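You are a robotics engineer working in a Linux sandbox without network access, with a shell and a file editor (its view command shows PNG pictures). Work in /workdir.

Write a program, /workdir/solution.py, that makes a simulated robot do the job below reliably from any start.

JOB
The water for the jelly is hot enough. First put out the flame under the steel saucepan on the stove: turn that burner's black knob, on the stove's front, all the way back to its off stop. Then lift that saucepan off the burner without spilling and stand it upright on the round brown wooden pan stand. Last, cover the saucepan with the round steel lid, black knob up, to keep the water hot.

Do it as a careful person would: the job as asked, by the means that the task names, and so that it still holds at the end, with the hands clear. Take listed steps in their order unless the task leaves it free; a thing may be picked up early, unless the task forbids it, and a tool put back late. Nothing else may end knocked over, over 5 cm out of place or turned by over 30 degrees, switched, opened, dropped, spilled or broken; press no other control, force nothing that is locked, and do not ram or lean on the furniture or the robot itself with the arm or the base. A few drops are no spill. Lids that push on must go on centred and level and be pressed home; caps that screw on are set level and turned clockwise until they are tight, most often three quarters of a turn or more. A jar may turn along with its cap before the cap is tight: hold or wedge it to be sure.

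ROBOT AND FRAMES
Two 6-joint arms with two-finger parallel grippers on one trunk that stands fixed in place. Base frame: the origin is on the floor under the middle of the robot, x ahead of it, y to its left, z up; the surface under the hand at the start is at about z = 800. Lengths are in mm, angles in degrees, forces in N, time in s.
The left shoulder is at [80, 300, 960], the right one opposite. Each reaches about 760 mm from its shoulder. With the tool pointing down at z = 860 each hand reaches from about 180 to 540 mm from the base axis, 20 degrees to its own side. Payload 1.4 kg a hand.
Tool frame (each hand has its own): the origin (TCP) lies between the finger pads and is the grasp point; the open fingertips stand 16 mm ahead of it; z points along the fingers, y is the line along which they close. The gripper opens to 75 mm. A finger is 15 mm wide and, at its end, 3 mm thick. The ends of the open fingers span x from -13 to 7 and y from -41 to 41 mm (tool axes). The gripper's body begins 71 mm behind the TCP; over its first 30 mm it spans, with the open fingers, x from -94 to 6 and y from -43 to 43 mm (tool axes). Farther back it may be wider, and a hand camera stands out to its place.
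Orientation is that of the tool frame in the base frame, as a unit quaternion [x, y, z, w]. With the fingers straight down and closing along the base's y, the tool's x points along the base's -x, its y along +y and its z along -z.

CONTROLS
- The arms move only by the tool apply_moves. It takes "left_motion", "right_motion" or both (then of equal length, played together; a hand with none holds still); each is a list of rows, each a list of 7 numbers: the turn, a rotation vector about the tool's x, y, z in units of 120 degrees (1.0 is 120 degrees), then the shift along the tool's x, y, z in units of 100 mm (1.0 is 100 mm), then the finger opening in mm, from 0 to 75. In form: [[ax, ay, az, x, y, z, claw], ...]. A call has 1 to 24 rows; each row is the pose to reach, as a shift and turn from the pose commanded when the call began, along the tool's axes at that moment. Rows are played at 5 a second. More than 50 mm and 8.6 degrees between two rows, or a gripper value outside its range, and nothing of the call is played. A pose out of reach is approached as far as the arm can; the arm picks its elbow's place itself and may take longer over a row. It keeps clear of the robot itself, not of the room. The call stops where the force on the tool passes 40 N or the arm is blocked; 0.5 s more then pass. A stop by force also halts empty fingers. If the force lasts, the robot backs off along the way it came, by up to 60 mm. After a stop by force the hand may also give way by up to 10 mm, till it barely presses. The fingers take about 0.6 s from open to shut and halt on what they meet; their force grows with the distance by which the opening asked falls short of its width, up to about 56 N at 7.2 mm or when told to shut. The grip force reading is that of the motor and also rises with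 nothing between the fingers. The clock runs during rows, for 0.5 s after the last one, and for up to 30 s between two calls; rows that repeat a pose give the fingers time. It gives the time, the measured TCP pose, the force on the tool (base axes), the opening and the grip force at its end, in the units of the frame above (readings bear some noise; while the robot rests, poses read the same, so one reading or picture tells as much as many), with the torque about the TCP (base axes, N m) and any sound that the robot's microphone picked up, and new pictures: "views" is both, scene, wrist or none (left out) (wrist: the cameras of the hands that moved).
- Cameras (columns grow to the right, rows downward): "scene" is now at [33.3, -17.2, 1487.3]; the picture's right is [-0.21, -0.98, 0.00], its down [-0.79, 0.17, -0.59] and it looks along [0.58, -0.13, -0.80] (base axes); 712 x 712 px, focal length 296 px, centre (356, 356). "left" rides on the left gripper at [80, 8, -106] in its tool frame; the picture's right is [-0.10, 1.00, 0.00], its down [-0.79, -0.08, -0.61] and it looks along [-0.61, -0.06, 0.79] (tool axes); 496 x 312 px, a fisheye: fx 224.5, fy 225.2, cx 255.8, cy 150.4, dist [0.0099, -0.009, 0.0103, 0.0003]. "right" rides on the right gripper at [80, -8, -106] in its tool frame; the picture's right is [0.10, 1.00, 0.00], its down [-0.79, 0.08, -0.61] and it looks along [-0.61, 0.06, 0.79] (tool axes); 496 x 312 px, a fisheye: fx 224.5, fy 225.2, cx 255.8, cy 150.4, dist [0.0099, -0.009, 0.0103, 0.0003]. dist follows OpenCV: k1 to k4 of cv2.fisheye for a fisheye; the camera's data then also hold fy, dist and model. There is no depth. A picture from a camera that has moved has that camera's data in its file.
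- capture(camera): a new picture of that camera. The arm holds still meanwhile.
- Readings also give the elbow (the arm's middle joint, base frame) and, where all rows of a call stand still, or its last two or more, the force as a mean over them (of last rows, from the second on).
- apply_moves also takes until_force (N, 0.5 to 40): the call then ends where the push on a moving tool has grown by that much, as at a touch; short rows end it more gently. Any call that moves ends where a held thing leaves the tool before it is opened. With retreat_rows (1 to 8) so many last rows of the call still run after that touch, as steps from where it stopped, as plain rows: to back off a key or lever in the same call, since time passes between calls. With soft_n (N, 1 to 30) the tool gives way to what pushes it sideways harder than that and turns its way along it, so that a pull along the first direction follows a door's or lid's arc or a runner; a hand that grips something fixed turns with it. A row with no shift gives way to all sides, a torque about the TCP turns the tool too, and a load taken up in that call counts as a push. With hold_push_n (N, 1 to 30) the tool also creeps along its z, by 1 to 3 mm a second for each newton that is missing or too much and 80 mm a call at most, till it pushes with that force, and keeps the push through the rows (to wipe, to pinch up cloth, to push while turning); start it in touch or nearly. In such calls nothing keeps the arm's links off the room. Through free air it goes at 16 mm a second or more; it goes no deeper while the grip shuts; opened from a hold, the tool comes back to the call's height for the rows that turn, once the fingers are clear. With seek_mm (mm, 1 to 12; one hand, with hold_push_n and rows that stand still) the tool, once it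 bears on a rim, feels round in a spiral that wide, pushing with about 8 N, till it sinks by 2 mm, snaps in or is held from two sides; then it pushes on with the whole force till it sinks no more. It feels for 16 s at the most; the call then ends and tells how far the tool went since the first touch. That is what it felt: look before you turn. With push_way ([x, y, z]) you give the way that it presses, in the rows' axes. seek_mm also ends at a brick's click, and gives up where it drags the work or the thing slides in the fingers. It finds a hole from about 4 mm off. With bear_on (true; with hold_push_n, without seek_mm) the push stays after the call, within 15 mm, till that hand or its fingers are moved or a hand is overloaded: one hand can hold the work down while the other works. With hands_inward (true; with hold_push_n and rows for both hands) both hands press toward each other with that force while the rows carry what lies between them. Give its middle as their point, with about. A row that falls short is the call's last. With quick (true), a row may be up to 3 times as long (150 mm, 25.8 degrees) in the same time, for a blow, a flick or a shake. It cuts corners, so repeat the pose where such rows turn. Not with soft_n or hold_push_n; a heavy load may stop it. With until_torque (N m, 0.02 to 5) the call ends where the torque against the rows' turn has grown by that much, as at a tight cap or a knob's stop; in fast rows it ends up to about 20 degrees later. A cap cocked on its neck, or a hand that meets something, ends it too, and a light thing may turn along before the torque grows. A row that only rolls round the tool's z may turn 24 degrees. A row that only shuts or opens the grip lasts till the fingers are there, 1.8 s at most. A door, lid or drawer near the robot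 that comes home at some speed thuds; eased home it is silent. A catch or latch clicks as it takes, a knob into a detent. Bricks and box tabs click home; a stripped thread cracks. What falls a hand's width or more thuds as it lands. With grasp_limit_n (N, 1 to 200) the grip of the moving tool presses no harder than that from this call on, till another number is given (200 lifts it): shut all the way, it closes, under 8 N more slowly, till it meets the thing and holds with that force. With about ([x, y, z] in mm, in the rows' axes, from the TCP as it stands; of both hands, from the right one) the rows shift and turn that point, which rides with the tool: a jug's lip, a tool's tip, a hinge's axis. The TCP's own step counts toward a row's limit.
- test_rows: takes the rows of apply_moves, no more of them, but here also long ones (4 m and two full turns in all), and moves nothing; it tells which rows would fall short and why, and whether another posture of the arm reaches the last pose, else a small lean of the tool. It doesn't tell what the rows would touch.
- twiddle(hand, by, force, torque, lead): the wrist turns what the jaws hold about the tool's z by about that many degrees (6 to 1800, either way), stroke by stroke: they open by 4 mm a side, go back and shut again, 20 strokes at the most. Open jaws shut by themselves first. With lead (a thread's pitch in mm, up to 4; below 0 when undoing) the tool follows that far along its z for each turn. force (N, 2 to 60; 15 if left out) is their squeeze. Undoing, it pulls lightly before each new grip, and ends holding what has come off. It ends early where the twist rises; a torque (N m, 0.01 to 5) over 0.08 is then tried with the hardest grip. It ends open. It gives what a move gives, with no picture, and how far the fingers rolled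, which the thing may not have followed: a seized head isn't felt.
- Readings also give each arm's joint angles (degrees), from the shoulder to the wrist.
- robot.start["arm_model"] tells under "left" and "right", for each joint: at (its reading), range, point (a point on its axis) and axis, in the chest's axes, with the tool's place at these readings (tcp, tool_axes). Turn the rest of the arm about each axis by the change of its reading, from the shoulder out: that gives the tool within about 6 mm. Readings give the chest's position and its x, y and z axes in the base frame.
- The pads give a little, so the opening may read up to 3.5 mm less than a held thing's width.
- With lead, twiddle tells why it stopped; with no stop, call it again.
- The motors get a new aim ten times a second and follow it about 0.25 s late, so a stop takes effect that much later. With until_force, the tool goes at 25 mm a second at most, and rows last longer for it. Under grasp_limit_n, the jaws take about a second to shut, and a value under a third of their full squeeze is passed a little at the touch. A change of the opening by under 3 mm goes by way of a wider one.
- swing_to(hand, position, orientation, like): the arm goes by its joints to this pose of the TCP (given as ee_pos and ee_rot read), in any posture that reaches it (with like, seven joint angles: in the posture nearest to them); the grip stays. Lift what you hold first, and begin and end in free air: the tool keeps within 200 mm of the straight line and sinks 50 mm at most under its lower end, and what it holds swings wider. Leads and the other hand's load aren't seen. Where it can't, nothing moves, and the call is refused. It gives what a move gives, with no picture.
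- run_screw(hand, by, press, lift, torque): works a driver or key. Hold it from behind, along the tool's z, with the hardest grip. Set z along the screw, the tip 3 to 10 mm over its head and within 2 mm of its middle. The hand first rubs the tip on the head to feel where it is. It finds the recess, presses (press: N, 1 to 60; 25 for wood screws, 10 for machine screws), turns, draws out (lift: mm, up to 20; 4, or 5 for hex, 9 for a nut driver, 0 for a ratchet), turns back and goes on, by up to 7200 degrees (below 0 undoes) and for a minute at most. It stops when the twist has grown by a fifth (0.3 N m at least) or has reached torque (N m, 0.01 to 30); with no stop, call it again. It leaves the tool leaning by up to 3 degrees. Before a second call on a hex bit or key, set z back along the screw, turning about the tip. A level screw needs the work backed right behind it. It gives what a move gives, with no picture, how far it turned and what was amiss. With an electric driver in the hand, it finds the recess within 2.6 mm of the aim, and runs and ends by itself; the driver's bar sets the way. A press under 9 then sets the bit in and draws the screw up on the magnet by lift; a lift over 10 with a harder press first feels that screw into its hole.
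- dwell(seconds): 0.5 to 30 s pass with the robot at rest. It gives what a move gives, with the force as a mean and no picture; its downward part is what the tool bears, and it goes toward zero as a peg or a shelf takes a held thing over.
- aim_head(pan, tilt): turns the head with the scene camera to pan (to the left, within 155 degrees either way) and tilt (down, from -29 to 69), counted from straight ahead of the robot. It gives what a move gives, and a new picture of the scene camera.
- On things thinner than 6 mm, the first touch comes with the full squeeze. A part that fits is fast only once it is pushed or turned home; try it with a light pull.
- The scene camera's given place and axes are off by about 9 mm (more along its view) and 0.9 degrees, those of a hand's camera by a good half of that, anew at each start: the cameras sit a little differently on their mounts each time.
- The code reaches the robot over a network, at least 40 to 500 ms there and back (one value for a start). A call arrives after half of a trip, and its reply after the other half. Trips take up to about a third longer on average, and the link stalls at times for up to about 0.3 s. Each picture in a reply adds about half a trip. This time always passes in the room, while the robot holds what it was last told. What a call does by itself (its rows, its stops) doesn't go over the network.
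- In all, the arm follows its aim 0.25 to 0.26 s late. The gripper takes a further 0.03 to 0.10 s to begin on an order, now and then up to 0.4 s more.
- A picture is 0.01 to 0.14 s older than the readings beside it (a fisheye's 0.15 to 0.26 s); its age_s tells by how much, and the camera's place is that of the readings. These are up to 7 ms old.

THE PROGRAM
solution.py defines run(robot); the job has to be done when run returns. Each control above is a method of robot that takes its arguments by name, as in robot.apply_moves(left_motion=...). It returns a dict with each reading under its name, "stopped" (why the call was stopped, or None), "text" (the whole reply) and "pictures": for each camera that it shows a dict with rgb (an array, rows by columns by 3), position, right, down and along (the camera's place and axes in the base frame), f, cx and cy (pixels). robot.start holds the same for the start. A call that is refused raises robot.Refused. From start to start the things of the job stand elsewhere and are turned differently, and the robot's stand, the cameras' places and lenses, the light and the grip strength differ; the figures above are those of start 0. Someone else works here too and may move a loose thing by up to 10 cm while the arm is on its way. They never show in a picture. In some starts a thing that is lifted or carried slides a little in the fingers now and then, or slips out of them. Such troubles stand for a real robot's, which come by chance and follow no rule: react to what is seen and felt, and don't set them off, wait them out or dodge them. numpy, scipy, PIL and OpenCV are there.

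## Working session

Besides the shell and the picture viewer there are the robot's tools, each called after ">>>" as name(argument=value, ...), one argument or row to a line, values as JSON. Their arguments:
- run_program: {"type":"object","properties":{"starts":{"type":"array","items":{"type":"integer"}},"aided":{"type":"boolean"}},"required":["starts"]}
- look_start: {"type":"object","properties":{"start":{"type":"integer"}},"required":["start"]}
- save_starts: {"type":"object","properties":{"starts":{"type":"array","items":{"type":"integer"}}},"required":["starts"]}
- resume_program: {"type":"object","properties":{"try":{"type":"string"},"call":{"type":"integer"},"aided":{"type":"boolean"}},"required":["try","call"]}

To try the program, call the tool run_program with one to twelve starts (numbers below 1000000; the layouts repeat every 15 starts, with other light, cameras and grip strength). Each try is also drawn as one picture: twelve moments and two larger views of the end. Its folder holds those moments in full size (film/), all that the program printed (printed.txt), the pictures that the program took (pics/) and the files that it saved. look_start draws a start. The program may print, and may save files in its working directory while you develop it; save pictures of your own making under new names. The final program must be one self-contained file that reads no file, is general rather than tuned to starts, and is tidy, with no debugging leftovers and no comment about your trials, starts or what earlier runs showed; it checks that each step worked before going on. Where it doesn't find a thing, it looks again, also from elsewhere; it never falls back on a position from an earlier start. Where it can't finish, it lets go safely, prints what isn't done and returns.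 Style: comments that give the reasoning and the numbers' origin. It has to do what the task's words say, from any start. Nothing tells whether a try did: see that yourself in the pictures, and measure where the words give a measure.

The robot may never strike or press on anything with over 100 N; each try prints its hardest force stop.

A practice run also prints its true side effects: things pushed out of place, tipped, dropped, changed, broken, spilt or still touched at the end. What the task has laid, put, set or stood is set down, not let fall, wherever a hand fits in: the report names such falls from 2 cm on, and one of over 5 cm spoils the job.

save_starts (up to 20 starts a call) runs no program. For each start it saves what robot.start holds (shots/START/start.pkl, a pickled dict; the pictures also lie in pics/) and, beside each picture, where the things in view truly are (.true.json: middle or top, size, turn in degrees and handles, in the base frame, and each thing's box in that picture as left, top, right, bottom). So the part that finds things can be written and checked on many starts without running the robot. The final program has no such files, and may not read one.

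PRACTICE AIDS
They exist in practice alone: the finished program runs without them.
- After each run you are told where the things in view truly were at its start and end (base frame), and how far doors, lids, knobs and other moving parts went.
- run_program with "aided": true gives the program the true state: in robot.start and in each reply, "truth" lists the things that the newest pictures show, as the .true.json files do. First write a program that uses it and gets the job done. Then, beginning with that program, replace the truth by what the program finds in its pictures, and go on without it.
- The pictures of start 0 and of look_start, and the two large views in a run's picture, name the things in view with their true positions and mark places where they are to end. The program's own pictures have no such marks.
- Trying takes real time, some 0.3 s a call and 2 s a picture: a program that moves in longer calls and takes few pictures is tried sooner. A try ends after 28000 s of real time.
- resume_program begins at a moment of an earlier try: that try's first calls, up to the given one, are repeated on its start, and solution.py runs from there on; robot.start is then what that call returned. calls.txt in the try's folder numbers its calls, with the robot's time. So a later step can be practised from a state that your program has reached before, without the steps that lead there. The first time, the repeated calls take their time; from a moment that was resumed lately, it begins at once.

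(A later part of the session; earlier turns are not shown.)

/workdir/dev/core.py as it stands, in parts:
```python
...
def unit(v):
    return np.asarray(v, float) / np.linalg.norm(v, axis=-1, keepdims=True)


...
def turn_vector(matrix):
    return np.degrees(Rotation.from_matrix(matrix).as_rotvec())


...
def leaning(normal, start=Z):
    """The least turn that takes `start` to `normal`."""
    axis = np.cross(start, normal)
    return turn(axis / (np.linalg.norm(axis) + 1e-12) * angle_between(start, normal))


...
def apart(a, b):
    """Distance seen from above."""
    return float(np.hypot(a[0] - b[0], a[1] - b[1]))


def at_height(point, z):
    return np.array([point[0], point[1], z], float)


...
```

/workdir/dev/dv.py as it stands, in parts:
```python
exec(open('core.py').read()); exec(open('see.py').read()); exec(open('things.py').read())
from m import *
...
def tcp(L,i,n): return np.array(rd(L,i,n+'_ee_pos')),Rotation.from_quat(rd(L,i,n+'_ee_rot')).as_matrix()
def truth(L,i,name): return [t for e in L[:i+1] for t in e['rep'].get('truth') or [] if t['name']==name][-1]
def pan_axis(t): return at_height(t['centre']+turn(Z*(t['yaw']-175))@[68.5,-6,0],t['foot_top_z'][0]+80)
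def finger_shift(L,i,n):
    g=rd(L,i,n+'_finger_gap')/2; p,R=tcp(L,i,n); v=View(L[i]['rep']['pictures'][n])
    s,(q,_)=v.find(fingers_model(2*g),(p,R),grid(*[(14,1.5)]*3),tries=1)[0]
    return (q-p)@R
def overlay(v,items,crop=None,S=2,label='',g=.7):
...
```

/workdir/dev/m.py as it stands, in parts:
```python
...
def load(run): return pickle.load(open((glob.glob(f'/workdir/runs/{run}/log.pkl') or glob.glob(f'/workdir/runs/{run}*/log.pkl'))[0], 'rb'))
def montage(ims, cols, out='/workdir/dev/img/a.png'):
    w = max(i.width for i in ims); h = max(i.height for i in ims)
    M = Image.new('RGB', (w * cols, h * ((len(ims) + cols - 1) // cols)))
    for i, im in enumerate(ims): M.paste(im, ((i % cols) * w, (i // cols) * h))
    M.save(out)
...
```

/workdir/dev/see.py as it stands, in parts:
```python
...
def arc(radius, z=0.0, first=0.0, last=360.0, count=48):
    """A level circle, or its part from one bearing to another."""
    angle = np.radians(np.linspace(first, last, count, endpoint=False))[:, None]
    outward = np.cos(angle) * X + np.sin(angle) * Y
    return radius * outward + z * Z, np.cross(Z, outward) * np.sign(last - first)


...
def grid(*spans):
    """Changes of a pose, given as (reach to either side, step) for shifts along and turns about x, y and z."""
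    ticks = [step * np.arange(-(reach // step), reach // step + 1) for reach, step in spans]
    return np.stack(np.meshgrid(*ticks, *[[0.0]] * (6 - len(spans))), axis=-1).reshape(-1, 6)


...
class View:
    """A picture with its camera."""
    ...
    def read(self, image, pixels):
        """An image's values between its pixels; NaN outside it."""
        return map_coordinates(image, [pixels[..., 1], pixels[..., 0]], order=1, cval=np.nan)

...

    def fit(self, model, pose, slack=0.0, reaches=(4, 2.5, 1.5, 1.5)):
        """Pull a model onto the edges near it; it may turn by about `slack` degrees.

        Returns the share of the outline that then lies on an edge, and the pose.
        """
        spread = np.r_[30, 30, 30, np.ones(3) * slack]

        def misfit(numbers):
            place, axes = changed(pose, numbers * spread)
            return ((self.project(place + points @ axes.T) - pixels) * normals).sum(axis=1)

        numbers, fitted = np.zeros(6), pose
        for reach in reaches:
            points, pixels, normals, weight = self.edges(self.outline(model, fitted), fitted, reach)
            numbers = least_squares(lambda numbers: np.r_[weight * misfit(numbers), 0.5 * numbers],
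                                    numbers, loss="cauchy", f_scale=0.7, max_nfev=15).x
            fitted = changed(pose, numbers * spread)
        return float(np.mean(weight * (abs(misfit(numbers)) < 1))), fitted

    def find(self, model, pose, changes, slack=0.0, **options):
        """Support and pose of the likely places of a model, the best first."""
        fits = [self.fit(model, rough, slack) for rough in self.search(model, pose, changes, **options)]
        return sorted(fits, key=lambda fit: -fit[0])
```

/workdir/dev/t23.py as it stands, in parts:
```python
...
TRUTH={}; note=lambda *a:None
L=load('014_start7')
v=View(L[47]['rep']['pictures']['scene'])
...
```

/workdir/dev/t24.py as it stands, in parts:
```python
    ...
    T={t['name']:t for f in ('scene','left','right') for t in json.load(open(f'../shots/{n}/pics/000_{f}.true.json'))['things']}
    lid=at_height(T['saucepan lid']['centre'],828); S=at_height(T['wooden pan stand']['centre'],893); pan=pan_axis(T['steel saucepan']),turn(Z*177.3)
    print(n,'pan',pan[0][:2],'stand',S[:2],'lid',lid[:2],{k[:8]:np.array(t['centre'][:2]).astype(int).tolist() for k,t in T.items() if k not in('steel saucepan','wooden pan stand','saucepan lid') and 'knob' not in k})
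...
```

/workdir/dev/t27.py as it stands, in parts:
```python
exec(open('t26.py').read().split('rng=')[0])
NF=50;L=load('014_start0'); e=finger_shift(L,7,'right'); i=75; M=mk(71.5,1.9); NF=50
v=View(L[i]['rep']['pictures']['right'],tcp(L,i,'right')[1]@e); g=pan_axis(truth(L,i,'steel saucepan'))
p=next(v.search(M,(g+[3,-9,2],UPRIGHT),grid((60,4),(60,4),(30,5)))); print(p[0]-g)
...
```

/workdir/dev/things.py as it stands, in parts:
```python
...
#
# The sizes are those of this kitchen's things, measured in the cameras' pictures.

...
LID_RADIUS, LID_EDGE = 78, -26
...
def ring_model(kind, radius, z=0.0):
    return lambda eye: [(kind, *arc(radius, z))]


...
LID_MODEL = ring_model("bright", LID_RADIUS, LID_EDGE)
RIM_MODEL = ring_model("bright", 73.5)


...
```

```bash
cd /workdir/dev; python3 - <<'E'
s=open('see.py').read()
s=s.replace('''loss="cauchy", f_scale=0.7, max_nfev=15''','''loss="cauchy", f_scale=max(0.7, reach / 4), max_nfev=15''')
s=s.replace('''    def find(self, model, pose, changes, slack=0.0, **options):''','''    def find(self, model, pose, changes, slack=0.0, reaches=(4, 2.5, 1.5, 1.5), **options):''')
s=s.replace('''    def fit(self, model, pose, slack=0.0, reaches=(4, 2.5, 1.5, 1.5)):''','''    def fit(self, model, pose, slack, reaches):''')
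s=s.replace('self.fit(model, rough, slack)','self.fit(model, rough, slack, reaches)')
open('see.py','w').write(s)
s=open('things.py').read()
s=s.replace('''RIM_MODEL = ring_model("bright", 73.5)
''','''

def rim_model(eye):
    """From close by, the pan's rim is a bright bead, 3.8 mm thick, with an edge to either side."""
    points, tangents = arc(71.5, -1.9)
    across = 1.9 * unit(np.cross(points - eye, tangents))
    return [("bright", points + across, tangents), ("bright", points - across, -tangents)]
''')
open('things.py','w').write(s)
E
cat > t26.py <<'E'
exec(open('dv.py').read())
TRUTH={}; note=lambda *a:None
rng=np.random.default_rng(0)
for RE in (8,5,3,2,1.5),(12,8,5,3,2,1.5):
  print(RE)
  for run,idx,M in ('014_start0',(75,77,80),rim_model),('014_start7',(75,78,82),rim_model),('014_start0',(83,86),LID_MODEL),('014_start7',(85,88,90,92),LID_MODEL):
    L=load(run); e=finger_shift(L,7,'right'); prev=None
    for i in idx:
        v=View(L[i]['rep']['pictures']['right'],tcp(L,i,'right')[1]@e); g=pan_axis(truth(L,i,'steel saucepan')) if M is rim_model else at_height(truth(L,i,'saucepan lid')['centre'],828)
        t0=time.time(); res=[]
        for k in range(6):
            guess=(g+rng.uniform(-20,20,3),UPRIGHT) if prev is None else (prev[0]+rng.uniform(-4,4,3),prev[1])
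            f=v.find(M,guess,grid((60,4),(60,4),(30,5)) if prev is None else grid((30,2),(30,2),(10,2)),(6,6,0),RE,distance=10)
            res.append(np.r_[f[0][0]*100,f[0][1][0]-g,f[0][1][1][:2,2]*57])
        prev=f[0][1]
        print('  ',run,i,np.mean(res,0),np.ptp(res,axis=0),round((time.time()-t0)/6,1))
  for i in 92,95,97,101:
        p,R=tcp(L,i,'right'); v=View(L[i]['rep']['pictures']['right'],R@e); res=[]
        if i==92: held=(prev[0]-p)@R,R.T@prev[1]
        for k in range(4):
            f=v.find(LID_MODEL,(p+R@held[0]+rng.uniform(-2,2,3),R@held[1]),grid((8,4),(8,4),(8,4),(28,4),(28,4)),(6,6,0),RE,distance=8)
            res.append(np.r_[f[0][0]*100,(f[0][1][0]-p)@R,(f[0][1][0]+LID_EDGE*f[0][1][1][:,2]-p)@R,turn_vector(held[1].T@R.T@f[0][1][1])[:2]])
        print('   held',i,np.mean(res,0),np.ptp(res,axis=0))
E
python3 t26.py
```

```text
(8, 5, 3, 2, 1.5)
   014_start0 75 [92.7 10.3 -3.9  7.9 -2.6  2.1] [0.  0.1 0.  0.  0.  0. ] 0.3
   014_start0 77 [78.1  8.2 -1.8  6.7 -2.3  1.6] [0.  0.1 0.  0.1 0.1 0. ] 0.3
   014_start0 80 [91.3  4.5 -0.5  5.7 -2.6  1.4] [6.1 1.6 0.9 0.5 0.4 0.4] 0.3
   014_start7 75 [85.2 -7.5  1.5 12.4  2.1 -2.9] [1.  0.1 0.3 0.2 0.1 0.1] 0.3
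   014_start7 78 [ 67.8 -10.5   1.1  11.    2.   -3.8] [4.1 2.1 1.5 0.4 0.7 0.1] 0.3
   014_start7 82 [84.2 -7.4  0.9 12.7  2.2 -3.5] [0. 0. 0. 0. 0. 0.] 0.3
   014_start0 83 [99.8  2.  -7.5  6.1 -0.9  3. ] [0. 0. 0. 0. 0. 0.] 0.2
   014_start0 86 [99.1  1.7 -4.   4.9 -0.7  2.7] [0. 0. 0. 0. 0. 0.] 0.1
   014_start7 85 [94.8 -6.5 -0.2 13.7  0.7 -2.8] [0.  0.  0.1 0.  0.  0. ] 0.2
   014_start7 88 [88.8 -7.2  1.4 11.9  1.  -2.8] [0. 0. 0. 0. 0. 0.] 0.2
   014_start7 90 [89.  -7.3  0.7 10.9  1.1 -3. ] [0. 0. 0. 0. 0. 0.] 0.2
   014_start7 92 [89.1 -7.1  0.4 10.7  1.1 -3.1] [2.1 0.  0.  0.  0.  0. ] 0.2
   held 92 [88.7 -3.   0.1  5.1 16.3  1.3 22.6  0.  -0. ] [2.1 0.  0.  0.  0.  0.  0.  0.  0. ]
   held 95 [82.8  0.4  0.3  3.9 19.9  1.5 21.1 -0.7  0.3] [2.3 0.2 0.6 0.2 0.2 0.5 0.2 0.3 0.1]
   held 97 [72.5  5.4  0.4  6.5 25.2  1.7 23.4 -1.3  1. ] [0.1 0.  0.1 0.1 0.  0.1 0.1 0.  0. ]
   held 101 [82.4  0.2  0.2  4.2 19.7  1.5 21.4 -0.5  0.6] [0.7 0.  0.  0.  0.  0.  0.  0.  0. ]
(12, 8, 5, 3, 2, 1.5)
   014_start0 75 [92.7 10.3 -3.9  7.9 -2.6  2.1] [0.  0.  0.  0.1 0.  0. ] 0.3
   014_start0 77 [78.1  8.2 -1.8  6.7 -2.3  1.7] [0.  0.  0.  0.1 0.  0. ] 0.3
   014_start0 80 [88.1  5.5  0.1  5.4 -2.3  1.2] [0. 0. 0. 0. 0. 0.] 0.3
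   014_start7 75 [85.4 -7.5  1.4 12.5  2.2 -2.8] [0. 0. 0. 0. 0. 0.] 0.3
   014_start7 78 [65.3 -9.4  1.9 10.7  2.4 -3.8] [1.  0.1 0.1 0.  0.  0. ] 0.3
   014_start7 82 [84.2 -7.4  0.9 12.7  2.2 -3.5] [0. 0. 0. 0. 0. 0.] 0.3
   014_start0 83 [99.8  2.  -7.5  6.1 -0.9  3. ] [0.  0.1 0.  0.1 0.  0. ] 0.2
   014_start0 86 [99.1  1.8 -4.   4.9 -0.7  2.7] [0. 0. 0. 0. 0. 0.] 0.2
   014_start7 85 [94.8 -6.5 -0.3 13.7  0.7 -2.8] [0.  0.  0.1 0.  0.  0. ] 0.2
   014_start7 88 [88.8 -7.2  1.4 11.9  1.  -2.8] [0. 0. 0. 0. 0. 0.] 0.1
   014_start7 90 [89.1 -7.3  0.7 10.9  1.1 -3. ] [0. 0. 0. 0. 0. 0.] 0.2
   014_start7 92 [88.  -7.1  0.4 10.7  1.1 -3.1] [2.1 0.  0.  0.  0.  0. ] 0.2
   held 92 [88.2 -3.   0.1  5.1 16.3  1.3 22.6  0.  -0. ] [2.1 0.  0.  0.  0.  0.  0.  0.  0. ]
   held 95 [80.7  0.4  0.2  3.8 19.9  1.4 21.  -0.6  0.3] [2.  0.1 0.2 0.  0.1 0.2 0.  0.2 0.1]
   held 97 [72.5  5.4  0.4  6.5 25.2  1.7 23.4 -1.3  1. ] [0.1 0.1 0.2 0.1 0.1 0.2 0.1 0.  0. ]
   held 101 [82.2  0.2  0.2  4.2 19.7  1.5 21.4 -0.5  0.6] [1.6 0.  0.  0.  0.  0.  0.  0.  0. ]
```

```bash
cd /workdir/dev; cat > t27.py <<'E'
exec(open('dv.py').read())
TRUTH={}; note=lambda *a:None
L=load('014_start7'); e=finger_shift(L,7,'right'); ims=[]
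p,R=tcp(L,92,'right'); held=np.array([-3,0,5.]),R.T@leaning(unit([1.1,-3.1,57]))
for i in 92,95,97,101:
    p,R=tcp(L,i,'right'); v=View(L[i]['rep']['pictures']['right'],R@e)
    f=v.find(LID_MODEL,(p+R@held[0],R@held[1]),grid((8,4),(8,4),(8,4),(28,4),(28,4)),(6,6,0),(12,8,5,3,2,1.5),distance=8)
    ims.append(overlay(v,[(LID_MODEL,f[0][1])],(100,0,420,190),2,g=1))
montage(ims,2)
E
rm -f img/a.png; python3 t27.py
```

```text
(no output)
```

View /workdir/dev/img/a.png

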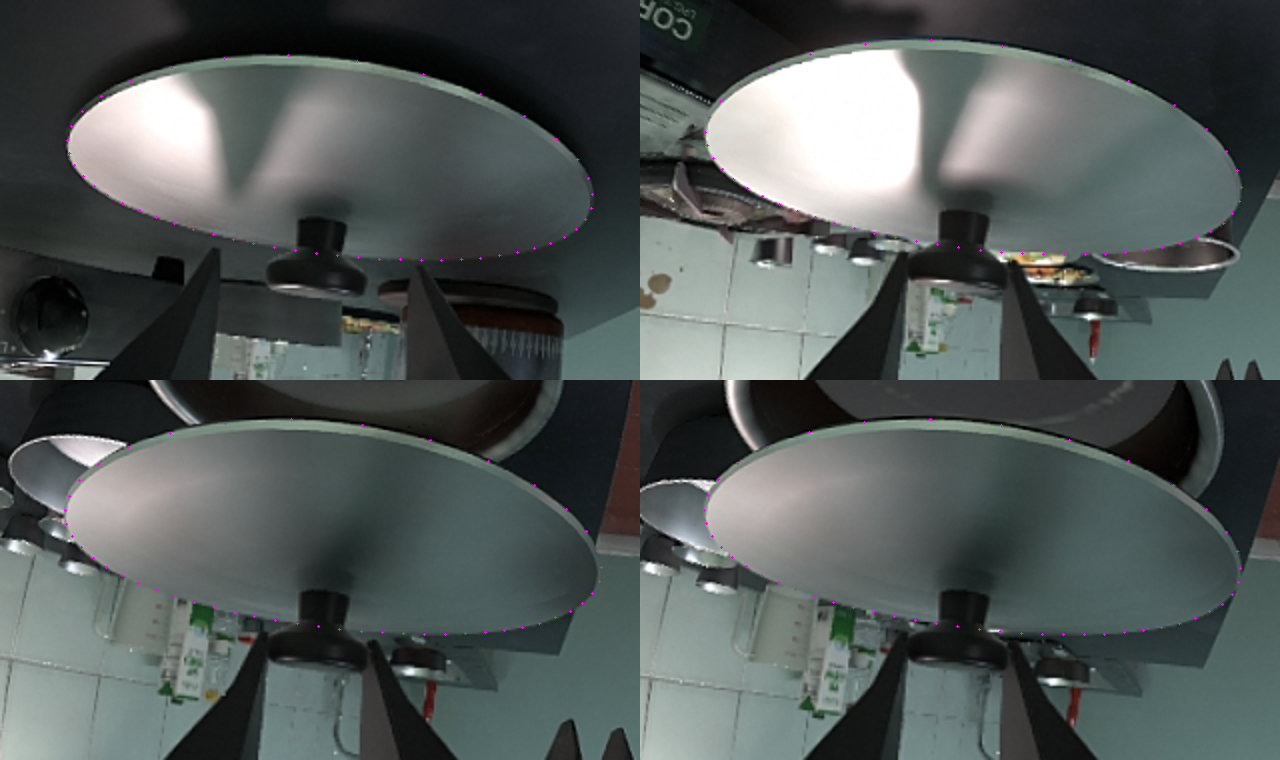

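```bash
cd /workdir/dev; cat > t28.py <<'E'
exec(open('dv.py').read())
L=load('014_start7')
print([k for k in L[97]['rep']], L[97]['rep']['text'][:400])
for i,e in enumerate(L):
    for n,pic in (e['rep'].get('pictures') or {}).items():
        if n=='right':
            p,R=tcp(L,i,n); print(i,(np.array(pic['position'])-p)@R,np.array(pic['along'])@R*57.3,pic.get('age_s'),end=' | ')
E
python3 t28.py; sed -n '/^ 9[3-9] /p;/^10[0-6] /p' ../runs/014_start7/dev.txt | cut -c1-200
```

```text
['stopped', 'text', 'taken', 'truth', 'pictures'] taken
0 [  80.1   -8.  -106.2] [-34.9   3.4  45.3] 0.18 | 7 [  80.3   -7.2 -107.3] [-34.9   3.3  45.3] 0.185 | 49 [  79.9   -7.9 -107.4] [-34.9   3.4  45.3] 0.19 | 52 [  79.6   -7.9 -107.3] [-34.9   3.4  45.3] 0.165 | 54 [  79.8   -8.2 -107.6] [-34.9   3.6  45.3] 0.191 | 58 [  79.3   -7.9 -107.3] [-34.9   3.4  45.3] 0.177 | 75 [  79.6   -6.9 -106.8] [-34.9   3.5  45.3] 0.166 | 78 [  79.9   -7.5 -106.7] [-34.9   3.5  45.3] 0.176 | 82 [  79.3   -7.6 -107. ] [-35.    3.3  45.3] 0.182 | 85 [  80.2   -7.1 -106.7] [-34.8   3.5  45.4] 0.183 | 88 [  79.5   -7.3 -106.5] [-34.9   3.4  45.3] 0.179 | 90 [  79.6   -6.8 -106.6] [-34.9   3.4  45.3] 0.163 | 92 [  79.6   -7.2 -106.7] [-34.9   3.4  45.3] 0.182 | 95 [  80.    -7.3 -107.2] [-34.8   3.3  45.4] 0.182 | 97 [  83.3   -7.2 -105.5] [-34.2   3.4  45.8] 0.184 | 101 [  79.7   -7.2 -106.6] [-34.9   3.5  45.3] 0.168 |  93 t=112.2 cover_pan>take_lid>grip apply_moves r3 p=[413.5, -7.0, 841.5] gap=30.2 F=[-1.9, -2.1, 0.6]
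 94 t=115.2 cover_pan>move apply_moves r12 p=[445.6, -93.8, 988.0] gap=30.2 F=[-1.5, 0.0, -4.8]
 95 t=None cover_pan>see_lid_in_hand capture right
 96 t=119.1 cover_pan>move apply_moves r14 p=[386.4, 242.2, 1010.4] gap=30.2 F=[3.3, 4.1, 0.4]
 97 t=None cover_pan>lay_lid>see_lid_in_hand capture right
 98 t=121.0 cover_pan>lay_lid>move apply_moves r4 p=[385.9, 241.7, 955.0] gap=30.2 F=[1.1, 3.9, -1.8]
 99 t=122.0 cover_pan>lay_lid>move apply_moves r2 p=[386.4, 245.9, 967.3] gap=30.2 F=[0.2, 1.2, -2.2]
100 t=122.8 cover_pan>lay_lid>move apply_moves r1 p=[386.4, 245.6, 970.0] gap=30.2 F=[4.1, 5.5, 0.7]
101 t=None cover_pan>lay_lid>see_lid_in_hand capture right
102 t=124.6 cover_pan>lay_lid>move apply_moves r3 p=[385.6, 244.4, 950.5] gap=30.2 F=[-3.4, -8.1, -3.4]
103 t=125.6 cover_pan>lay_lid>move apply_moves r1 p=[385.1, 244.6, 948.6] gap=30.2 F=[-7.0, -12.4, -4.2]
104 t=126.4 cover_pan>lay_lid>move apply_moves r1 p=[385.9, 244.8, 948.3] gap=30.2 F=[-4.2, -8.6, -2.0]
105 t=127.4 cover_pan>lay_lid>move apply_moves r2 p=[388.0, 249.4, 939.9] gap=30.2 F=[1.4, 2.2, 0.8]
106 t=128.8 cover_pan>lay_lid>grip apply_moves r3 p=[387.8, 249.1, 936.2] gap=60.2 F=[2.1, 2.9, 0.7]
```

```bash
cd /workdir/dev; cat > t29.py <<'E'
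exec(open('dv.py').read())
import os
for run in sorted(os.listdir('../runs')):
    try: L=load(run)
    except Exception as e: print(run,'-'); continue
    last={}; out=[]
    for i,e in enumerate(L):
        if not isinstance(e,dict) or 'rep' not in e: continue
        for t in e['rep'].get('truth') or []:
            n=t['name']
            if 'centre' not in t or 'knob' in n: continue
            c=np.array(t['centre'])
            if n in last and apart(c,last[n])>12 and abs(c[2]-last[n][2])<3 and c[2]<830: out.append((i,n,last[n][:2],c[:2]))
            last[n]=c
    print(run,len(L),out)
E
python3 t29.py
```

```text
002_start0 19 []
003_start0 34 []
004_start0 30 []
004_start6 33 []
005_start6 24 []
006_start6 35 []
007_start5 17 []
008_start5 21 []
009_start6 12 []
010_start0 91 [(0, 'banana slice', array([596., 418.]), array([592., 463.])), (0, 'mango cube', array([654., 413.]), array([658., 440.])), (1, 'banana slice', array([602., 497.]), array([592., 463.])), (1, 'banana slice', array([592., 463.]), array([602., 497.])), (2, 'banana slice', array([596., 418.]), array([592., 463.])), (2, 'banana slice', array([592., 463.]), array([602., 497.])), (2, 'green grape', array([599., 648.]), array([582., 693.])), (2, 'banana slice', array([596., 418.]), array([627., 443.])), (3, 'banana slice', array([592., 463.]), array([602., 497.])), (3, 'green grape', array([582., 693.]), array([599., 648.])), (3, 'green grape', array([599., 648.]), array([582., 693.])), (3, 'banana slice', array([596., 418.]), array([627., 443.])), (4, 'banana slice', array([592., 463.]), array([602., 497.])), (4, 'green grape', array([582., 693.]), array([599., 648.])), (5, 'banana slice', array([596., 418.]), array([592., 463.])), (5, 'banana slice', array([592., 463.]), array([602., 497.])),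 (6, 'banana slice', array([596., 418.]), array([592., 463.])), (6, 'banana slice', array([592., 463.]), array([602., 497.])), (7, 'banana slice', array([596., 418.]), array([592., 463.])), (7, 'banana slice', array([592., 463.]), array([602., 497.])), (8, 'banana slice', array([596., 418.]), array([592., 463.])), (8, 'banana slice', array([592., 463.]), array([602., 497.])), (9, 'banana slice', array([596., 418.]), array([592., 463.])), (9, 'banana slice', array([592., 463.]), array([602., 497.])), (10, 'banana slice', array([596., 418.]), array([592., 463.])), (10, 'banana slice', array([592., 463.]), array([602., 497.])), (11, 'banana slice', array([596., 418.]), array([592., 463.])), (11, 'banana slice', array([592., 463.]), array([602., 497.])), (12, 'banana slice', array([596., 418.]), array([592., 463.])), (12, 'banana slice', array([592., 463.]), array([602., 497.])), (13, 'banana slice', array([596., 418.]), array([592., 463.])), (13, 'banana slice', array([592., 463.]), array([602., 497.])), (14, 'banana slice', array([596., 418.]), array([592., 463.])), (14, 'banana slice', array([592., 463.]), array([602., 497.])), (15, 'banana slice', array([596., 418.]), array([592., 463.])), (15, 'banana slice', array([592., 463.]), array([602., 497.])), (16, 'banana slice', array([596., 418.]), array([592., 463.])), (16, 'banana slice', array([592., 463.]), array([602., 497.])), (17, 'banana slice', array([596., 418.]), array([592., 463.])), (17, 'banana slice', array([592., 463.]), array([602., 497.])), (18, 'banana slice', array([596., 418.]), array([592., 463.])), (18, 'banana slice', array([592., 463.]), array([602., 497.])), (19, 'banana slice', array([596., 418.]), array([592., 463.])), (19, 'banana slice', array([592., 463.]), array([602., 497.])), (20, 'banana slice',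 array([596., 418.]), array([592., 463.])), (20, 'banana slice', array([592., 463.]), array([602., 497.])), (21, 'banana slice', array([596., 418.]), array([592., 463.])), (21, 'banana slice', array([592., 463.]), array([602., 497.])), (22, 'banana slice', array([596., 418.]), array([592., 463.])), (22, 'banana slice', array([592., 463.]), array([602., 497.])), (23, 'banana slice', array([596., 418.]), array([592., 463.])), (23, 'banana slice', array([592., 463.]), array([602., 497.])), (24, 'banana slice', array([596., 418.]), array([592., 463.])), (24, 'banana slice', array([592., 463.]), array([602., 497.])), (24, 'green grape', array([599., 648.]), array([582., 693.])), (25, 'banana slice', array([596., 418.]), array([592., 463.])), (25, 'banana slice', array([592., 463.]), array([602., 497.])), (25, 'green grape', array([582., 693.]), array([599., 648.])), (25, 'green grape', array([599., 648.]), array([582., 693.])), (26, 'banana slice', array([596., 418.]), array([592., 463.])), (26, 'banana slice', array([592., 463.]), array([602., 497.])), (26, 'green grape', array([582., 693.]), array([599., 648.])), (27, 'banana slice', array([596., 418.]), array([592., 463.])), (27, 'banana slice', array([592., 463.]), array([602., 497.])), (28, 'banana slice', array([596., 418.]), array([592., 463.])), (28, 'banana slice', array([592., 463.]), array([602., 497.])), (29, 'banana slice', array([596., 418.]), array([592., 463.])), (29, 'banana slice', array([592., 463.]), array([602., 497.])), (30, 'banana slice', array([596., 418.]), array([592., 463.])), (30, 'banana slice', array([592., 463.]), array([602., 497.])), (31, 'banana slice', array([596., 418.]), array([592., 463.])), (31, 'banana slice', array([592., 463.]), array([602., 497.])), (32, 'banana slice', array([596.,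 418.]), array([592., 463.])), (32, 'banana slice', array([592., 463.]), array([602., 497.])), (33, 'banana slice', array([596., 418.]), array([592., 463.])), (33, 'banana slice', array([592., 463.]), array([602., 497.])), (34, 'banana slice', array([596., 418.]), array([592., 463.])), (34, 'banana slice', array([592., 463.]), array([602., 497.])), (35, 'banana slice', array([596., 418.]), array([592., 463.])), (35, 'banana slice', array([592., 463.]), array([602., 497.])), (36, 'banana slice', array([596., 418.]), array([592., 463.])), (36, 'banana slice', array([592., 463.]), array([602., 497.])), (37, 'banana slice', array([596., 418.]), array([592., 463.])), (37, 'banana slice', array([592., 463.]), array([602., 497.])), (38, 'banana slice', array([596., 418.]), array([592., 463.])), (38, 'banana slice', array([592., 463.]), array([602., 497.])), (38, 'green grape', array([599., 648.]), array([582., 693.])), (38, 'banana slice', array([596., 418.]), array([627., 443.])), (38, 'black grape', array([587., 670.]), array([616., 632.])), (39, 'banana slice', array([627., 443.]), array([592., 463.])), (39, 'banana slice', array([592., 463.]), array([602., 497.])), (39, 'black grape', array([616., 632.]), array([587., 670.])), (39, 'green grape', array([582., 693.]), array([599., 648.])), (39, 'green grape', array([599., 648.]), array([582., 693.])), (39, 'banana slice', array([596., 418.]), array([627., 443.])), (39, 'black grape', array([587., 670.]), array([616., 632.])), (40, 'banana slice', array([627., 443.]), array([592., 463.])), (40, 'banana slice', array([592., 463.]), array([602., 497.])), (40, 'black grape', array([616., 632.]), array([587., 670.])), (40, 'green grape', array([582., 693.]), array([599., 648.])), (40, 'green grape', array([599., 648.]), array([582.,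 693.])), (40, 'banana slice', array([596., 418.]), array([627., 443.])), (40, 'black grape', array([587., 670.]), array([616., 632.])), (41, 'banana slice', array([627., 443.]), array([592., 463.])), (41, 'banana slice', array([592., 463.]), array([602., 497.])), (41, 'black grape', array([616., 632.]), array([587., 670.])), (41, 'green grape', array([582., 693.]), array([599., 648.])), (41, 'green grape', array([599., 648.]), array([582., 693.])), (42, 'banana slice', array([596., 418.]), array([592., 463.])), (42, 'banana slice', array([592., 463.]), array([602., 497.])), (42, 'green grape', array([582., 693.]), array([599., 648.])), (42, 'green grape', array([599., 648.]), array([582., 693.])), (43, 'banana slice', array([596., 418.]), array([592., 463.])), (43, 'banana slice', array([592., 463.]), array([602., 497.])), (43, 'green grape', array([582., 693.]), array([599., 648.])), (43, 'green grape', array([599., 648.]), array([582., 693.])), (44, 'banana slice', array([596., 418.]), array([592., 463.])), (44, 'banana slice', array([592., 463.]), array([602., 497.])), (44, 'green grape', array([582., 693.]), array([599., 648.])), (44, 'green grape', array([599., 648.]), array([582., 693.])), (45, 'banana slice', array([596., 418.]), array([592., 463.])), (45, 'banana slice', array([592., 463.]), array([602., 497.])), (45, 'green grape', array([582., 693.]), array([599., 648.])), (45, 'green grape', array([599., 648.]), array([582., 693.])), (46, 'banana slice', array([596., 418.]), array([592., 463.])), (46, 'banana slice', array([592., 463.]), array([602., 497.])), (46, 'green grape', array([582., 693.]), array([599., 648.])), (46, 'green grape', array([599., 648.]), array([582., 693.])), (47, 'banana slice', array([596., 418.]), array([592., 463.])), (47, 'banana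 slice', array([592., 463.]), array([602., 497.])), (47, 'green grape', array([582., 693.]), array([599., 648.])), (47, 'green grape', array([599., 648.]), array([582., 693.])), (47, 'banana slice', array([596., 418.]), array([627., 443.])), (48, 'banana slice', array([627., 443.]), array([592., 463.])), (48, 'banana slice', array([592., 463.]), array([602., 497.])), (48, 'green grape', array([582., 693.]), array([599., 648.])), (48, 'green grape', array([599., 648.]), array([582., 693.])), (48, 'banana slice', array([596., 418.]), array([627., 443.])), (49, 'banana slice', array([627., 443.]), array([592., 463.])), (49, 'banana slice', array([592., 463.]), array([602., 497.])), (49, 'green grape', array([582., 693.]), array([599., 648.])), (49, 'green grape', array([599., 648.]), array([582., 693.])), (49, 'banana slice', array([596., 418.]), array([627., 443.])), (50, 'banana slice', array([627., 443.]), array([592., 463.])), (50, 'banana slice', array([592., 463.]), array([602., 497.])), (50, 'green grape', array([582., 693.]), array([599., 648.])), (50, 'green grape', array([599., 648.]), array([582., 693.])), (50, 'banana slice', array([596., 418.]), array([627., 443.])), (50, 'black grape', array([587., 670.]), array([616., 632.])), (51, 'banana slice', array([627., 443.]), array([592., 463.])), (51, 'banana slice', array([592., 463.]), array([602., 497.])), (51, 'black grape', array([616., 632.]), array([587., 670.])), (51, 'green grape', array([582., 693.]), array([599., 648.])), (51, 'green grape', array([599., 648.]), array([582., 693.])), (51, 'banana slice', array([596., 418.]), array([627., 443.])), (51, 'black grape', array([587., 670.]), array([616., 632.])), (52, 'banana slice', array([627., 443.]), array([592., 463.])), (52, 'banana slice', array([592.,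 463.]), array([602., 497.])), (52, 'black grape', array([616., 632.]), array([587., 670.])), (52, 'green grape', array([582., 693.]), array([599., 648.])), (53, 'banana slice', array([596., 418.]), array([592., 463.])), (53, 'banana slice', array([592., 463.]), array([602., 497.])), (54, 'banana slice', array([596., 418.]), array([592., 463.])), (54, 'banana slice', array([592., 463.]), array([602., 497.])), (55, 'banana slice', array([596., 418.]), array([592., 463.])), (55, 'banana slice', array([592., 463.]), array([602., 497.])), (56, 'banana slice', array([596., 418.]), array([592., 463.])), (56, 'banana slice', array([592., 463.]), array([602., 497.])), (57, 'banana slice', array([596., 418.]), array([592., 463.])), (57, 'banana slice', array([592., 463.]), array([602., 497.])), (58, 'banana slice', array([596., 418.]), array([592., 463.])), (58, 'banana slice', array([592., 463.]), array([602., 497.])), (59, 'banana slice', array([596., 418.]), array([592., 463.])), (59, 'banana slice', array([592., 463.]), array([602., 497.])), (60, 'banana slice', array([596., 418.]), array([592., 463.])), (60, 'banana slice', array([592., 463.]), array([602., 497.])), (61, 'banana slice', array([596., 418.]), array([592., 463.])), (61, 'banana slice', array([592., 463.]), array([602., 497.])), (62, 'banana slice', array([596., 418.]), array([592., 463.])), (62, 'banana slice', array([592., 463.]), array([602., 497.])), (63, 'banana slice', array([596., 418.]), array([592., 463.])), (63, 'banana slice', array([592., 463.]), array([602., 497.])), (64, 'banana slice', array([596., 418.]), array([592., 463.])), (64, 'banana slice', array([592., 463.]), array([602., 497.])), (65, 'banana slice', array([596., 418.]), array([592., 463.])), (65, 'banana slice', array([592., 463.]), array([602.,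 497.])), (66, 'banana slice', array([596., 418.]), array([592., 463.])), (66, 'banana slice', array([592., 463.]), array([602., 497.])), (66, 'banana slice', array([593., 461.]), array([602., 497.])), (67, 'banana slice', array([592., 463.]), array([602., 497.])), (67, 'banana slice', array([593., 461.]), array([602., 497.])), (68, 'banana slice', array([592., 463.]), array([602., 497.])), (68, 'banana slice', array([593., 461.]), array([602., 497.])), (69, 'banana slice', array([592., 463.]), array([602., 497.])), (69, 'banana slice', array([593., 461.]), array([602., 497.])), (70, 'banana slice', array([592., 463.]), array([602., 497.])), (70, 'banana slice', array([593., 461.]), array([602., 497.])), (70, 'mango cube', array([658., 440.]), array([654., 413.])), (71, 'banana slice', array([627., 443.]), array([596., 418.])), (71, 'banana slice', array([592., 463.]), array([602., 497.])), (71, 'banana slice', array([593., 461.]), array([602., 497.])), (71, 'mango cube', array([682., 391.]), array([654., 413.])), (72, 'banana slice', array([627., 443.]), array([596., 418.])), (72, 'banana slice', array([592., 463.]), array([602., 497.])), (72, 'banana slice', array([593., 461.]), array([602., 497.])), (72, 'mango cube', array([682., 391.]), array([654., 413.])), (73, 'banana slice', array([627., 443.]), array([596., 418.])), (73, 'banana slice', array([592., 463.]), array([602., 497.])), (73, 'banana slice', array([593., 461.]), array([602., 497.])), (73, 'mango cube', array([682., 391.]), array([654., 413.])), (74, 'banana slice', array([627., 443.]), array([596., 418.])), (74, 'banana slice', array([592., 463.]), array([602., 497.])), (74, 'banana slice', array([593., 461.]), array([602., 497.])), (75, 'banana slice', array([627., 443.]), array([596., 418.])), (75, 'banana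 slice', array([592., 463.]), array([602., 497.])), (75, 'mango cube', array([682., 391.]), array([654., 413.])), (75, 'banana slice', array([593., 461.]), array([602., 497.])), (76, 'banana slice', array([627., 443.]), array([596., 418.])), (76, 'banana slice', array([592., 463.]), array([602., 497.])), (76, 'mango cube', array([682., 391.]), array([654., 413.])), (76, 'banana slice', array([593., 461.]), array([602., 497.])), (77, 'banana slice', array([627., 443.]), array([596., 418.])), (77, 'mango cube', array([682., 391.]), array([654., 413.])), (77, 'banana slice', array([592., 463.]), array([602., 497.])), (78, 'mango cube', array([682., 391.]), array([654., 413.])), (78, 'banana slice', array([592., 463.]), array([602., 497.])), (79, 'mango cube', array([682., 391.]), array([654., 413.])), (79, 'banana slice', array([602., 497.]), array([627., 443.])), (80, 'banana slice', array([627., 443.]), array([596., 418.])), (80, 'banana slice', array([602., 497.]), array([627., 443.])), (81, 'banana slice', array([627., 443.]), array([596., 418.])), (81, 'banana slice', array([602., 497.]), array([627., 443.])), (82, 'banana slice', array([627., 443.]), array([596., 418.])), (82, 'banana slice', array([627., 443.]), array([602., 497.])), (83, 'banana slice', array([602., 497.]), array([596., 418.])), (83, 'banana slice', array([627., 443.]), array([602., 497.])), (84, 'banana slice', array([602., 497.]), array([596., 418.])), (84, 'banana slice', array([627., 443.]), array([602., 497.])), (85, 'banana slice', array([602., 497.]), array([596., 418.])), (85, 'banana slice', array([627., 443.]), array([602., 497.])), (86, 'banana slice', array([602., 497.]), array([596., 418.])), (86, 'banana slice', array([627., 443.]), array([602., 497.])), (87, 'banana slice', array([602.,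 497.]), array([596., 418.])), (87, 'banana slice', array([596., 418.]), array([592., 463.])), (87, 'banana slice', array([593., 461.]), array([602., 497.])), (87, 'green grape', array([599., 648.]), array([582., 693.])), (88, 'banana slice', array([596., 418.]), array([592., 463.])), (88, 'banana slice', array([593., 461.]), array([602., 497.])), (88, 'green grape', array([582., 693.]), array([599., 648.])), (88, 'green grape', array([599., 648.]), array([582., 693.])), (89, 'banana slice', array([592., 463.]), array([602., 497.])), (89, 'banana slice', array([593., 461.]), array([602., 497.])), (89, 'green grape', array([582., 693.]), array([599., 648.])), (89, 'green grape', array([599., 648.]), array([582., 693.])), (90, 'banana slice', array([592., 463.]), array([602., 497.])), (90, 'banana slice', array([593., 461.]), array([602., 497.])), (90, 'green grape', array([582., 693.]), array([599., 648.])), (90, 'green grape', array([599., 648.]), array([582., 693.]))]
< truncated lines 11-23 >
...ay([592., 563.]), array([602., 597.])), (73, 'banana slice', array([602., 597.]), array([627., 543.])), (73, 'mango cube', array([658., 540.]), array([654., 513.])), (73, 'mango cube', array([654., 513.]), array([658., 540.])), (74, 'banana slice', array([627., 543.]), array([596., 518.])), (74, 'banana slice', array([596., 518.]), array([592., 563.])), (74, 'banana slice', array([592., 563.]), array([602., 597.])), (74, 'banana slice', array([602., 597.]), array([627., 543.])), (74, 'mango cube', array([658., 540.]), array([654., 513.])), (74, 'mango cube', array([654., 513.]), array([658., 540.])), (75, 'banana slice', array([627., 543.]), array([596., 518.])), (75, 'banana slice', array([596., 518.]), array([592., 563.])), (75, 'banana slice', array([592., 563.]), array([602.,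 597.])), (75, 'banana slice', array([602., 597.]), array([627., 543.])), (75, 'mango cube', array([658., 540.]), array([654., 513.])), (75, 'mango cube', array([654., 513.]), array([658., 540.])), (76, 'banana slice', array([627., 543.]), array([596., 518.])), (76, 'banana slice', array([596., 518.]), array([592., 563.])), (76, 'banana slice', array([592., 563.]), array([602., 597.])), (76, 'banana slice', array([602., 597.]), array([627., 543.])), (76, 'mango cube', array([658., 540.]), array([654., 513.])), (76, 'mango cube', array([654., 513.]), array([682., 491.])), (76, 'mango cube', array([682., 491.]), array([658., 540.])), (77, 'banana slice', array([627., 543.]), array([596., 518.])), (77, 'banana slice', array([596., 518.]), array([592., 563.])), (77, 'banana slice', array([592., 563.]), array([602., 597.])), (77, 'banana slice', array([602., 597.]), array([627., 543.])), (77, 'mango cube', array([658., 540.]), array([654., 513.])), (77, 'mango cube', array([654., 513.]), array([682., 491.])), (77, 'mango cube', array([682., 491.]), array([658., 540.])), (78, 'banana slice', array([627., 543.]), array([596., 518.])), (78, 'banana slice', array([596., 518.]), array([592., 563.])), (78, 'banana slice', array([592., 563.]), array([602., 597.])), (78, 'banana slice', array([602., 597.]), array([627., 543.])), (78, 'mango cube', array([658., 540.]), array([654., 513.])), (78, 'mango cube', array([654., 513.]), array([682., 491.])), (78, 'mango cube', array([682., 491.]), array([658., 540.])), (79, 'banana slice', array([627., 543.]), array([596., 518.])), (79, 'banana slice', array([596., 518.]), array([592., 563.])), (79, 'banana slice', array([592., 563.]), array([602., 597.])), (79, 'mango cube', array([658., 540.]), array([654., 513.])), (79, 'banana slice', array([602.,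 597.]), array([627., 543.])), (79, 'mango cube', array([654., 513.]), array([682., 491.])), (80, 'banana slice', array([627., 543.]), array([596., 518.])), (80, 'banana slice', array([596., 518.]), array([592., 563.])), (80, 'banana slice', array([592., 563.]), array([602., 597.])), (80, 'banana slice', array([602., 597.]), array([627., 543.])), (80, 'mango cube', array([658., 540.]), array([654., 513.])), (80, 'mango cube', array([654., 513.]), array([682., 491.])), (81, 'banana slice', array([627., 543.]), array([596., 518.])), (81, 'banana slice', array([596., 518.]), array([592., 563.])), (81, 'banana slice', array([592., 563.]), array([602., 597.])), (81, 'banana slice', array([602., 597.]), array([627., 543.])), (81, 'mango cube', array([658., 540.]), array([654., 513.])), (81, 'mango cube', array([654., 513.]), array([682., 491.])), (82, 'banana slice', array([627., 543.]), array([596., 518.])), (82, 'banana slice', array([596., 518.]), array([592., 563.])), (82, 'banana slice', array([592., 563.]), array([602., 597.])), (82, 'banana slice', array([602., 597.]), array([627., 543.])), (82, 'mango cube', array([658., 540.]), array([654., 513.])), (82, 'mango cube', array([654., 513.]), array([682., 491.])), (82, 'mango cube', array([682., 491.]), array([658., 540.])), (83, 'banana slice', array([627., 543.]), array([596., 518.])), (83, 'banana slice', array([596., 518.]), array([592., 563.])), (83, 'banana slice', array([592., 563.]), array([602., 597.])), (83, 'banana slice', array([602., 597.]), array([627., 543.])), (83, 'mango cube', array([658., 540.]), array([654., 513.])), (83, 'mango cube', array([654., 513.]), array([658., 540.])), (84, 'banana slice', array([627., 543.]), array([596., 518.])), (84, 'banana slice', array([596., 518.]), array([592., 563.])),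 (84, 'banana slice', array([592., 563.]), array([602., 597.])), (84, 'banana slice', array([602., 597.]), array([627., 543.])), (84, 'mango cube', array([658., 540.]), array([654., 513.])), (85, 'banana slice', array([627., 543.]), array([596., 518.])), (85, 'banana slice', array([596., 518.]), array([592., 563.])), (85, 'banana slice', array([592., 563.]), array([602., 597.])), (85, 'banana slice', array([602., 597.]), array([627., 543.])), (86, 'banana slice', array([627., 543.]), array([596., 518.])), (86, 'banana slice', array([596., 518.]), array([592., 563.])), (86, 'banana slice', array([592., 563.]), array([602., 597.])), (86, 'banana slice', array([602., 597.]), array([627., 543.])), (87, 'banana slice', array([627., 543.]), array([596., 518.])), (87, 'banana slice', array([596., 518.]), array([592., 563.])), (87, 'banana slice', array([592., 563.]), array([602., 597.])), (87, 'banana slice', array([602., 597.]), array([627., 543.])), (88, 'banana slice', array([627., 543.]), array([596., 518.])), (88, 'banana slice', array([596., 518.]), array([592., 563.])), (88, 'banana slice', array([592., 563.]), array([602., 597.])), (88, 'banana slice', array([602., 597.]), array([627., 543.])), (89, 'banana slice', array([627., 543.]), array([596., 518.])), (89, 'banana slice', array([596., 518.]), array([592., 563.])), (89, 'banana slice', array([592., 563.]), array([602., 597.])), (89, 'banana slice', array([602., 597.]), array([627., 543.])), (90, 'banana slice', array([627., 543.]), array([596., 518.])), (90, 'banana slice', array([596., 518.]), array([592., 563.])), (90, 'banana slice', array([592., 563.]), array([602., 597.])), (90, 'banana slice', array([602., 597.]), array([627., 543.])), (91, 'banana slice', array([627., 543.]), array([596., 518.])), (91, 'banana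 slice', array([596., 518.]), array([592., 563.])), (91, 'banana slice', array([592., 563.]), array([602., 597.])), (91, 'banana slice', array([602., 597.]), array([627., 543.])), (92, 'banana slice', array([627., 543.]), array([596., 518.])), (92, 'banana slice', array([596., 518.]), array([592., 563.])), (92, 'banana slice', array([592., 563.]), array([602., 597.])), (92, 'banana slice', array([602., 597.]), array([627., 543.])), (93, 'banana slice', array([627., 543.]), array([596., 518.])), (93, 'banana slice', array([596., 518.]), array([592., 563.])), (93, 'banana slice', array([592., 563.]), array([602., 597.])), (93, 'banana slice', array([602., 597.]), array([627., 543.])), (94, 'banana slice', array([627., 543.]), array([596., 518.])), (94, 'banana slice', array([596., 518.]), array([592., 563.])), (94, 'banana slice', array([592., 563.]), array([602., 597.])), (94, 'banana slice', array([602., 597.]), array([627., 543.])), (95, 'banana slice', array([627., 543.]), array([596., 518.])), (95, 'banana slice', array([596., 518.]), array([592., 563.])), (95, 'banana slice', array([592., 563.]), array([602., 597.])), (95, 'banana slice', array([602., 597.]), array([627., 543.])), (96, 'banana slice', array([627., 543.]), array([596., 518.])), (96, 'banana slice', array([596., 518.]), array([592., 563.])), (96, 'banana slice', array([592., 563.]), array([602., 597.])), (96, 'banana slice', array([602., 597.]), array([627., 543.])), (96, 'mango cube', array([654., 513.]), array([682., 491.])), (96, 'mango cube', array([682., 491.]), array([658., 540.])), (97, 'banana slice', array([627., 543.]), array([596., 518.])), (97, 'banana slice', array([596., 518.]), array([592., 563.])), (97, 'banana slice', array([592., 563.]), array([602., 597.])), (97, 'banana slice', array([602.,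 597.]), array([627., 543.])), (97, 'mango cube', array([658., 540.]), array([654., 513.])), (97, 'mango cube', array([654., 513.]), array([682., 491.])), (97, 'mango cube', array([682., 491.]), array([658., 540.])), (98, 'banana slice', array([627., 543.]), array([596., 518.])), (98, 'banana slice', array([596., 518.]), array([592., 563.])), (98, 'banana slice', array([592., 563.]), array([602., 597.])), (98, 'mango cube', array([658., 540.]), array([654., 513.])), (98, 'banana slice', array([602., 597.]), array([627., 543.])), (98, 'mango cube', array([654., 513.]), array([682., 491.])), (98, 'mango cube', array([682., 491.]), array([658., 540.])), (99, 'banana slice', array([627., 543.]), array([596., 518.])), (99, 'banana slice', array([596., 518.]), array([592., 563.])), (99, 'banana slice', array([592., 563.]), array([602., 597.])), (99, 'mango cube', array([658., 540.]), array([654., 513.])), (99, 'banana slice', array([602., 597.]), array([627., 543.])), (99, 'mango cube', array([654., 513.]), array([682., 491.])), (99, 'mango cube', array([682., 491.]), array([658., 540.])), (100, 'banana slice', array([627., 543.]), array([596., 518.])), (100, 'banana slice', array([596., 518.]), array([592., 563.])), (100, 'banana slice', array([592., 563.]), array([602., 597.])), (100, 'mango cube', array([658., 540.]), array([654., 513.])), (100, 'banana slice', array([602., 597.]), array([627., 543.])), (100, 'mango cube', array([654., 513.]), array([682., 491.])), (100, 'mango cube', array([682., 491.]), array([658., 540.])), (101, 'banana slice', array([627., 543.]), array([596., 518.])), (101, 'banana slice', array([596., 518.]), array([592., 563.])), (101, 'banana slice', array([592., 563.]), array([602., 597.])), (101, 'mango cube', array([658., 540.]), array([654., 513.])),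 (101, 'banana slice', array([602., 597.]), array([627., 543.])), (101, 'mango cube', array([654., 513.]), array([682., 491.])), (101, 'mango cube', array([682., 491.]), array([658., 540.])), (102, 'banana slice', array([627., 543.]), array([596., 518.])), (102, 'banana slice', array([596., 518.]), array([592., 563.])), (102, 'banana slice', array([592., 563.]), array([602., 597.])), (102, 'mango cube', array([658., 540.]), array([654., 513.])), (102, 'mango cube', array([654., 513.]), array([682., 491.])), (102, 'banana slice', array([602., 597.]), array([627., 543.])), (102, 'mango cube', array([682., 491.]), array([658., 540.])), (103, 'banana slice', array([627., 543.]), array([596., 518.])), (103, 'banana slice', array([596., 518.]), array([592., 563.])), (103, 'banana slice', array([592., 563.]), array([602., 597.])), (103, 'mango cube', array([658., 540.]), array([654., 513.])), (103, 'mango cube', array([654., 513.]), array([682., 491.])), (103, 'banana slice', array([602., 597.]), array([627., 543.])), (103, 'mango cube', array([682., 491.]), array([658., 540.])), (104, 'banana slice', array([627., 543.]), array([596., 518.])), (104, 'banana slice', array([596., 518.]), array([592., 563.])), (104, 'banana slice', array([592., 563.]), array([602., 597.])), (104, 'mango cube', array([658., 540.]), array([654., 513.])), (104, 'mango cube', array([654., 513.]), array([682., 491.])), (104, 'banana slice', array([602., 597.]), array([627., 543.])), (104, 'mango cube', array([682., 491.]), array([658., 540.])), (105, 'banana slice', array([627., 543.]), array([596., 518.])), (105, 'banana slice', array([596., 518.]), array([592., 563.])), (105, 'mango cube', array([658., 540.]), array([654., 513.])), (105, 'banana slice', array([592., 563.]), array([602., 597.])), (105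, 'mango cube', array([654., 513.]), array([682., 491.])), (105, 'banana slice', array([602., 597.]), array([627., 543.])), (105, 'mango cube', array([682., 491.]), array([658., 540.])), (106, 'banana slice', array([627., 543.]), array([596., 518.])), (106, 'banana slice', array([596., 518.]), array([592., 563.])), (106, 'mango cube', array([658., 540.]), array([654., 513.])), (106, 'banana slice', array([592., 563.]), array([602., 597.])), (106, 'mango cube', array([654., 513.]), array([682., 491.])), (106, 'banana slice', array([602., 597.]), array([627., 543.])), (106, 'mango cube', array([682., 491.]), array([658., 540.])), (107, 'banana slice', array([627., 543.]), array([596., 518.])), (107, 'banana slice', array([596., 518.]), array([592., 563.])), (107, 'banana slice', array([592., 563.]), array([602., 597.])), (107, 'banana slice', array([602., 597.]), array([627., 543.])), (107, 'mango cube', array([658., 540.]), array([654., 513.])), (107, 'mango cube', array([654., 513.]), array([658., 540.])), (108, 'banana slice', array([627., 543.]), array([596., 518.])), (108, 'banana slice', array([596., 518.]), array([592., 563.])), (108, 'banana slice', array([592., 563.]), array([602., 597.])), (108, 'banana slice', array([602., 597.]), array([627., 543.])), (108, 'mango cube', array([658., 540.]), array([654., 513.])), (108, 'mango cube', array([654., 513.]), array([658., 540.])), (109, 'banana slice', array([627., 543.]), array([596., 518.])), (109, 'banana slice', array([596., 518.]), array([592., 563.])), (109, 'banana slice', array([592., 563.]), array([602., 597.])), (109, 'banana slice', array([602., 597.]), array([627., 543.])), (109, 'mango cube', array([658., 540.]), array([654., 513.])), (109, 'mango cube', array([654., 513.]), array([658., 540.]))]
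```

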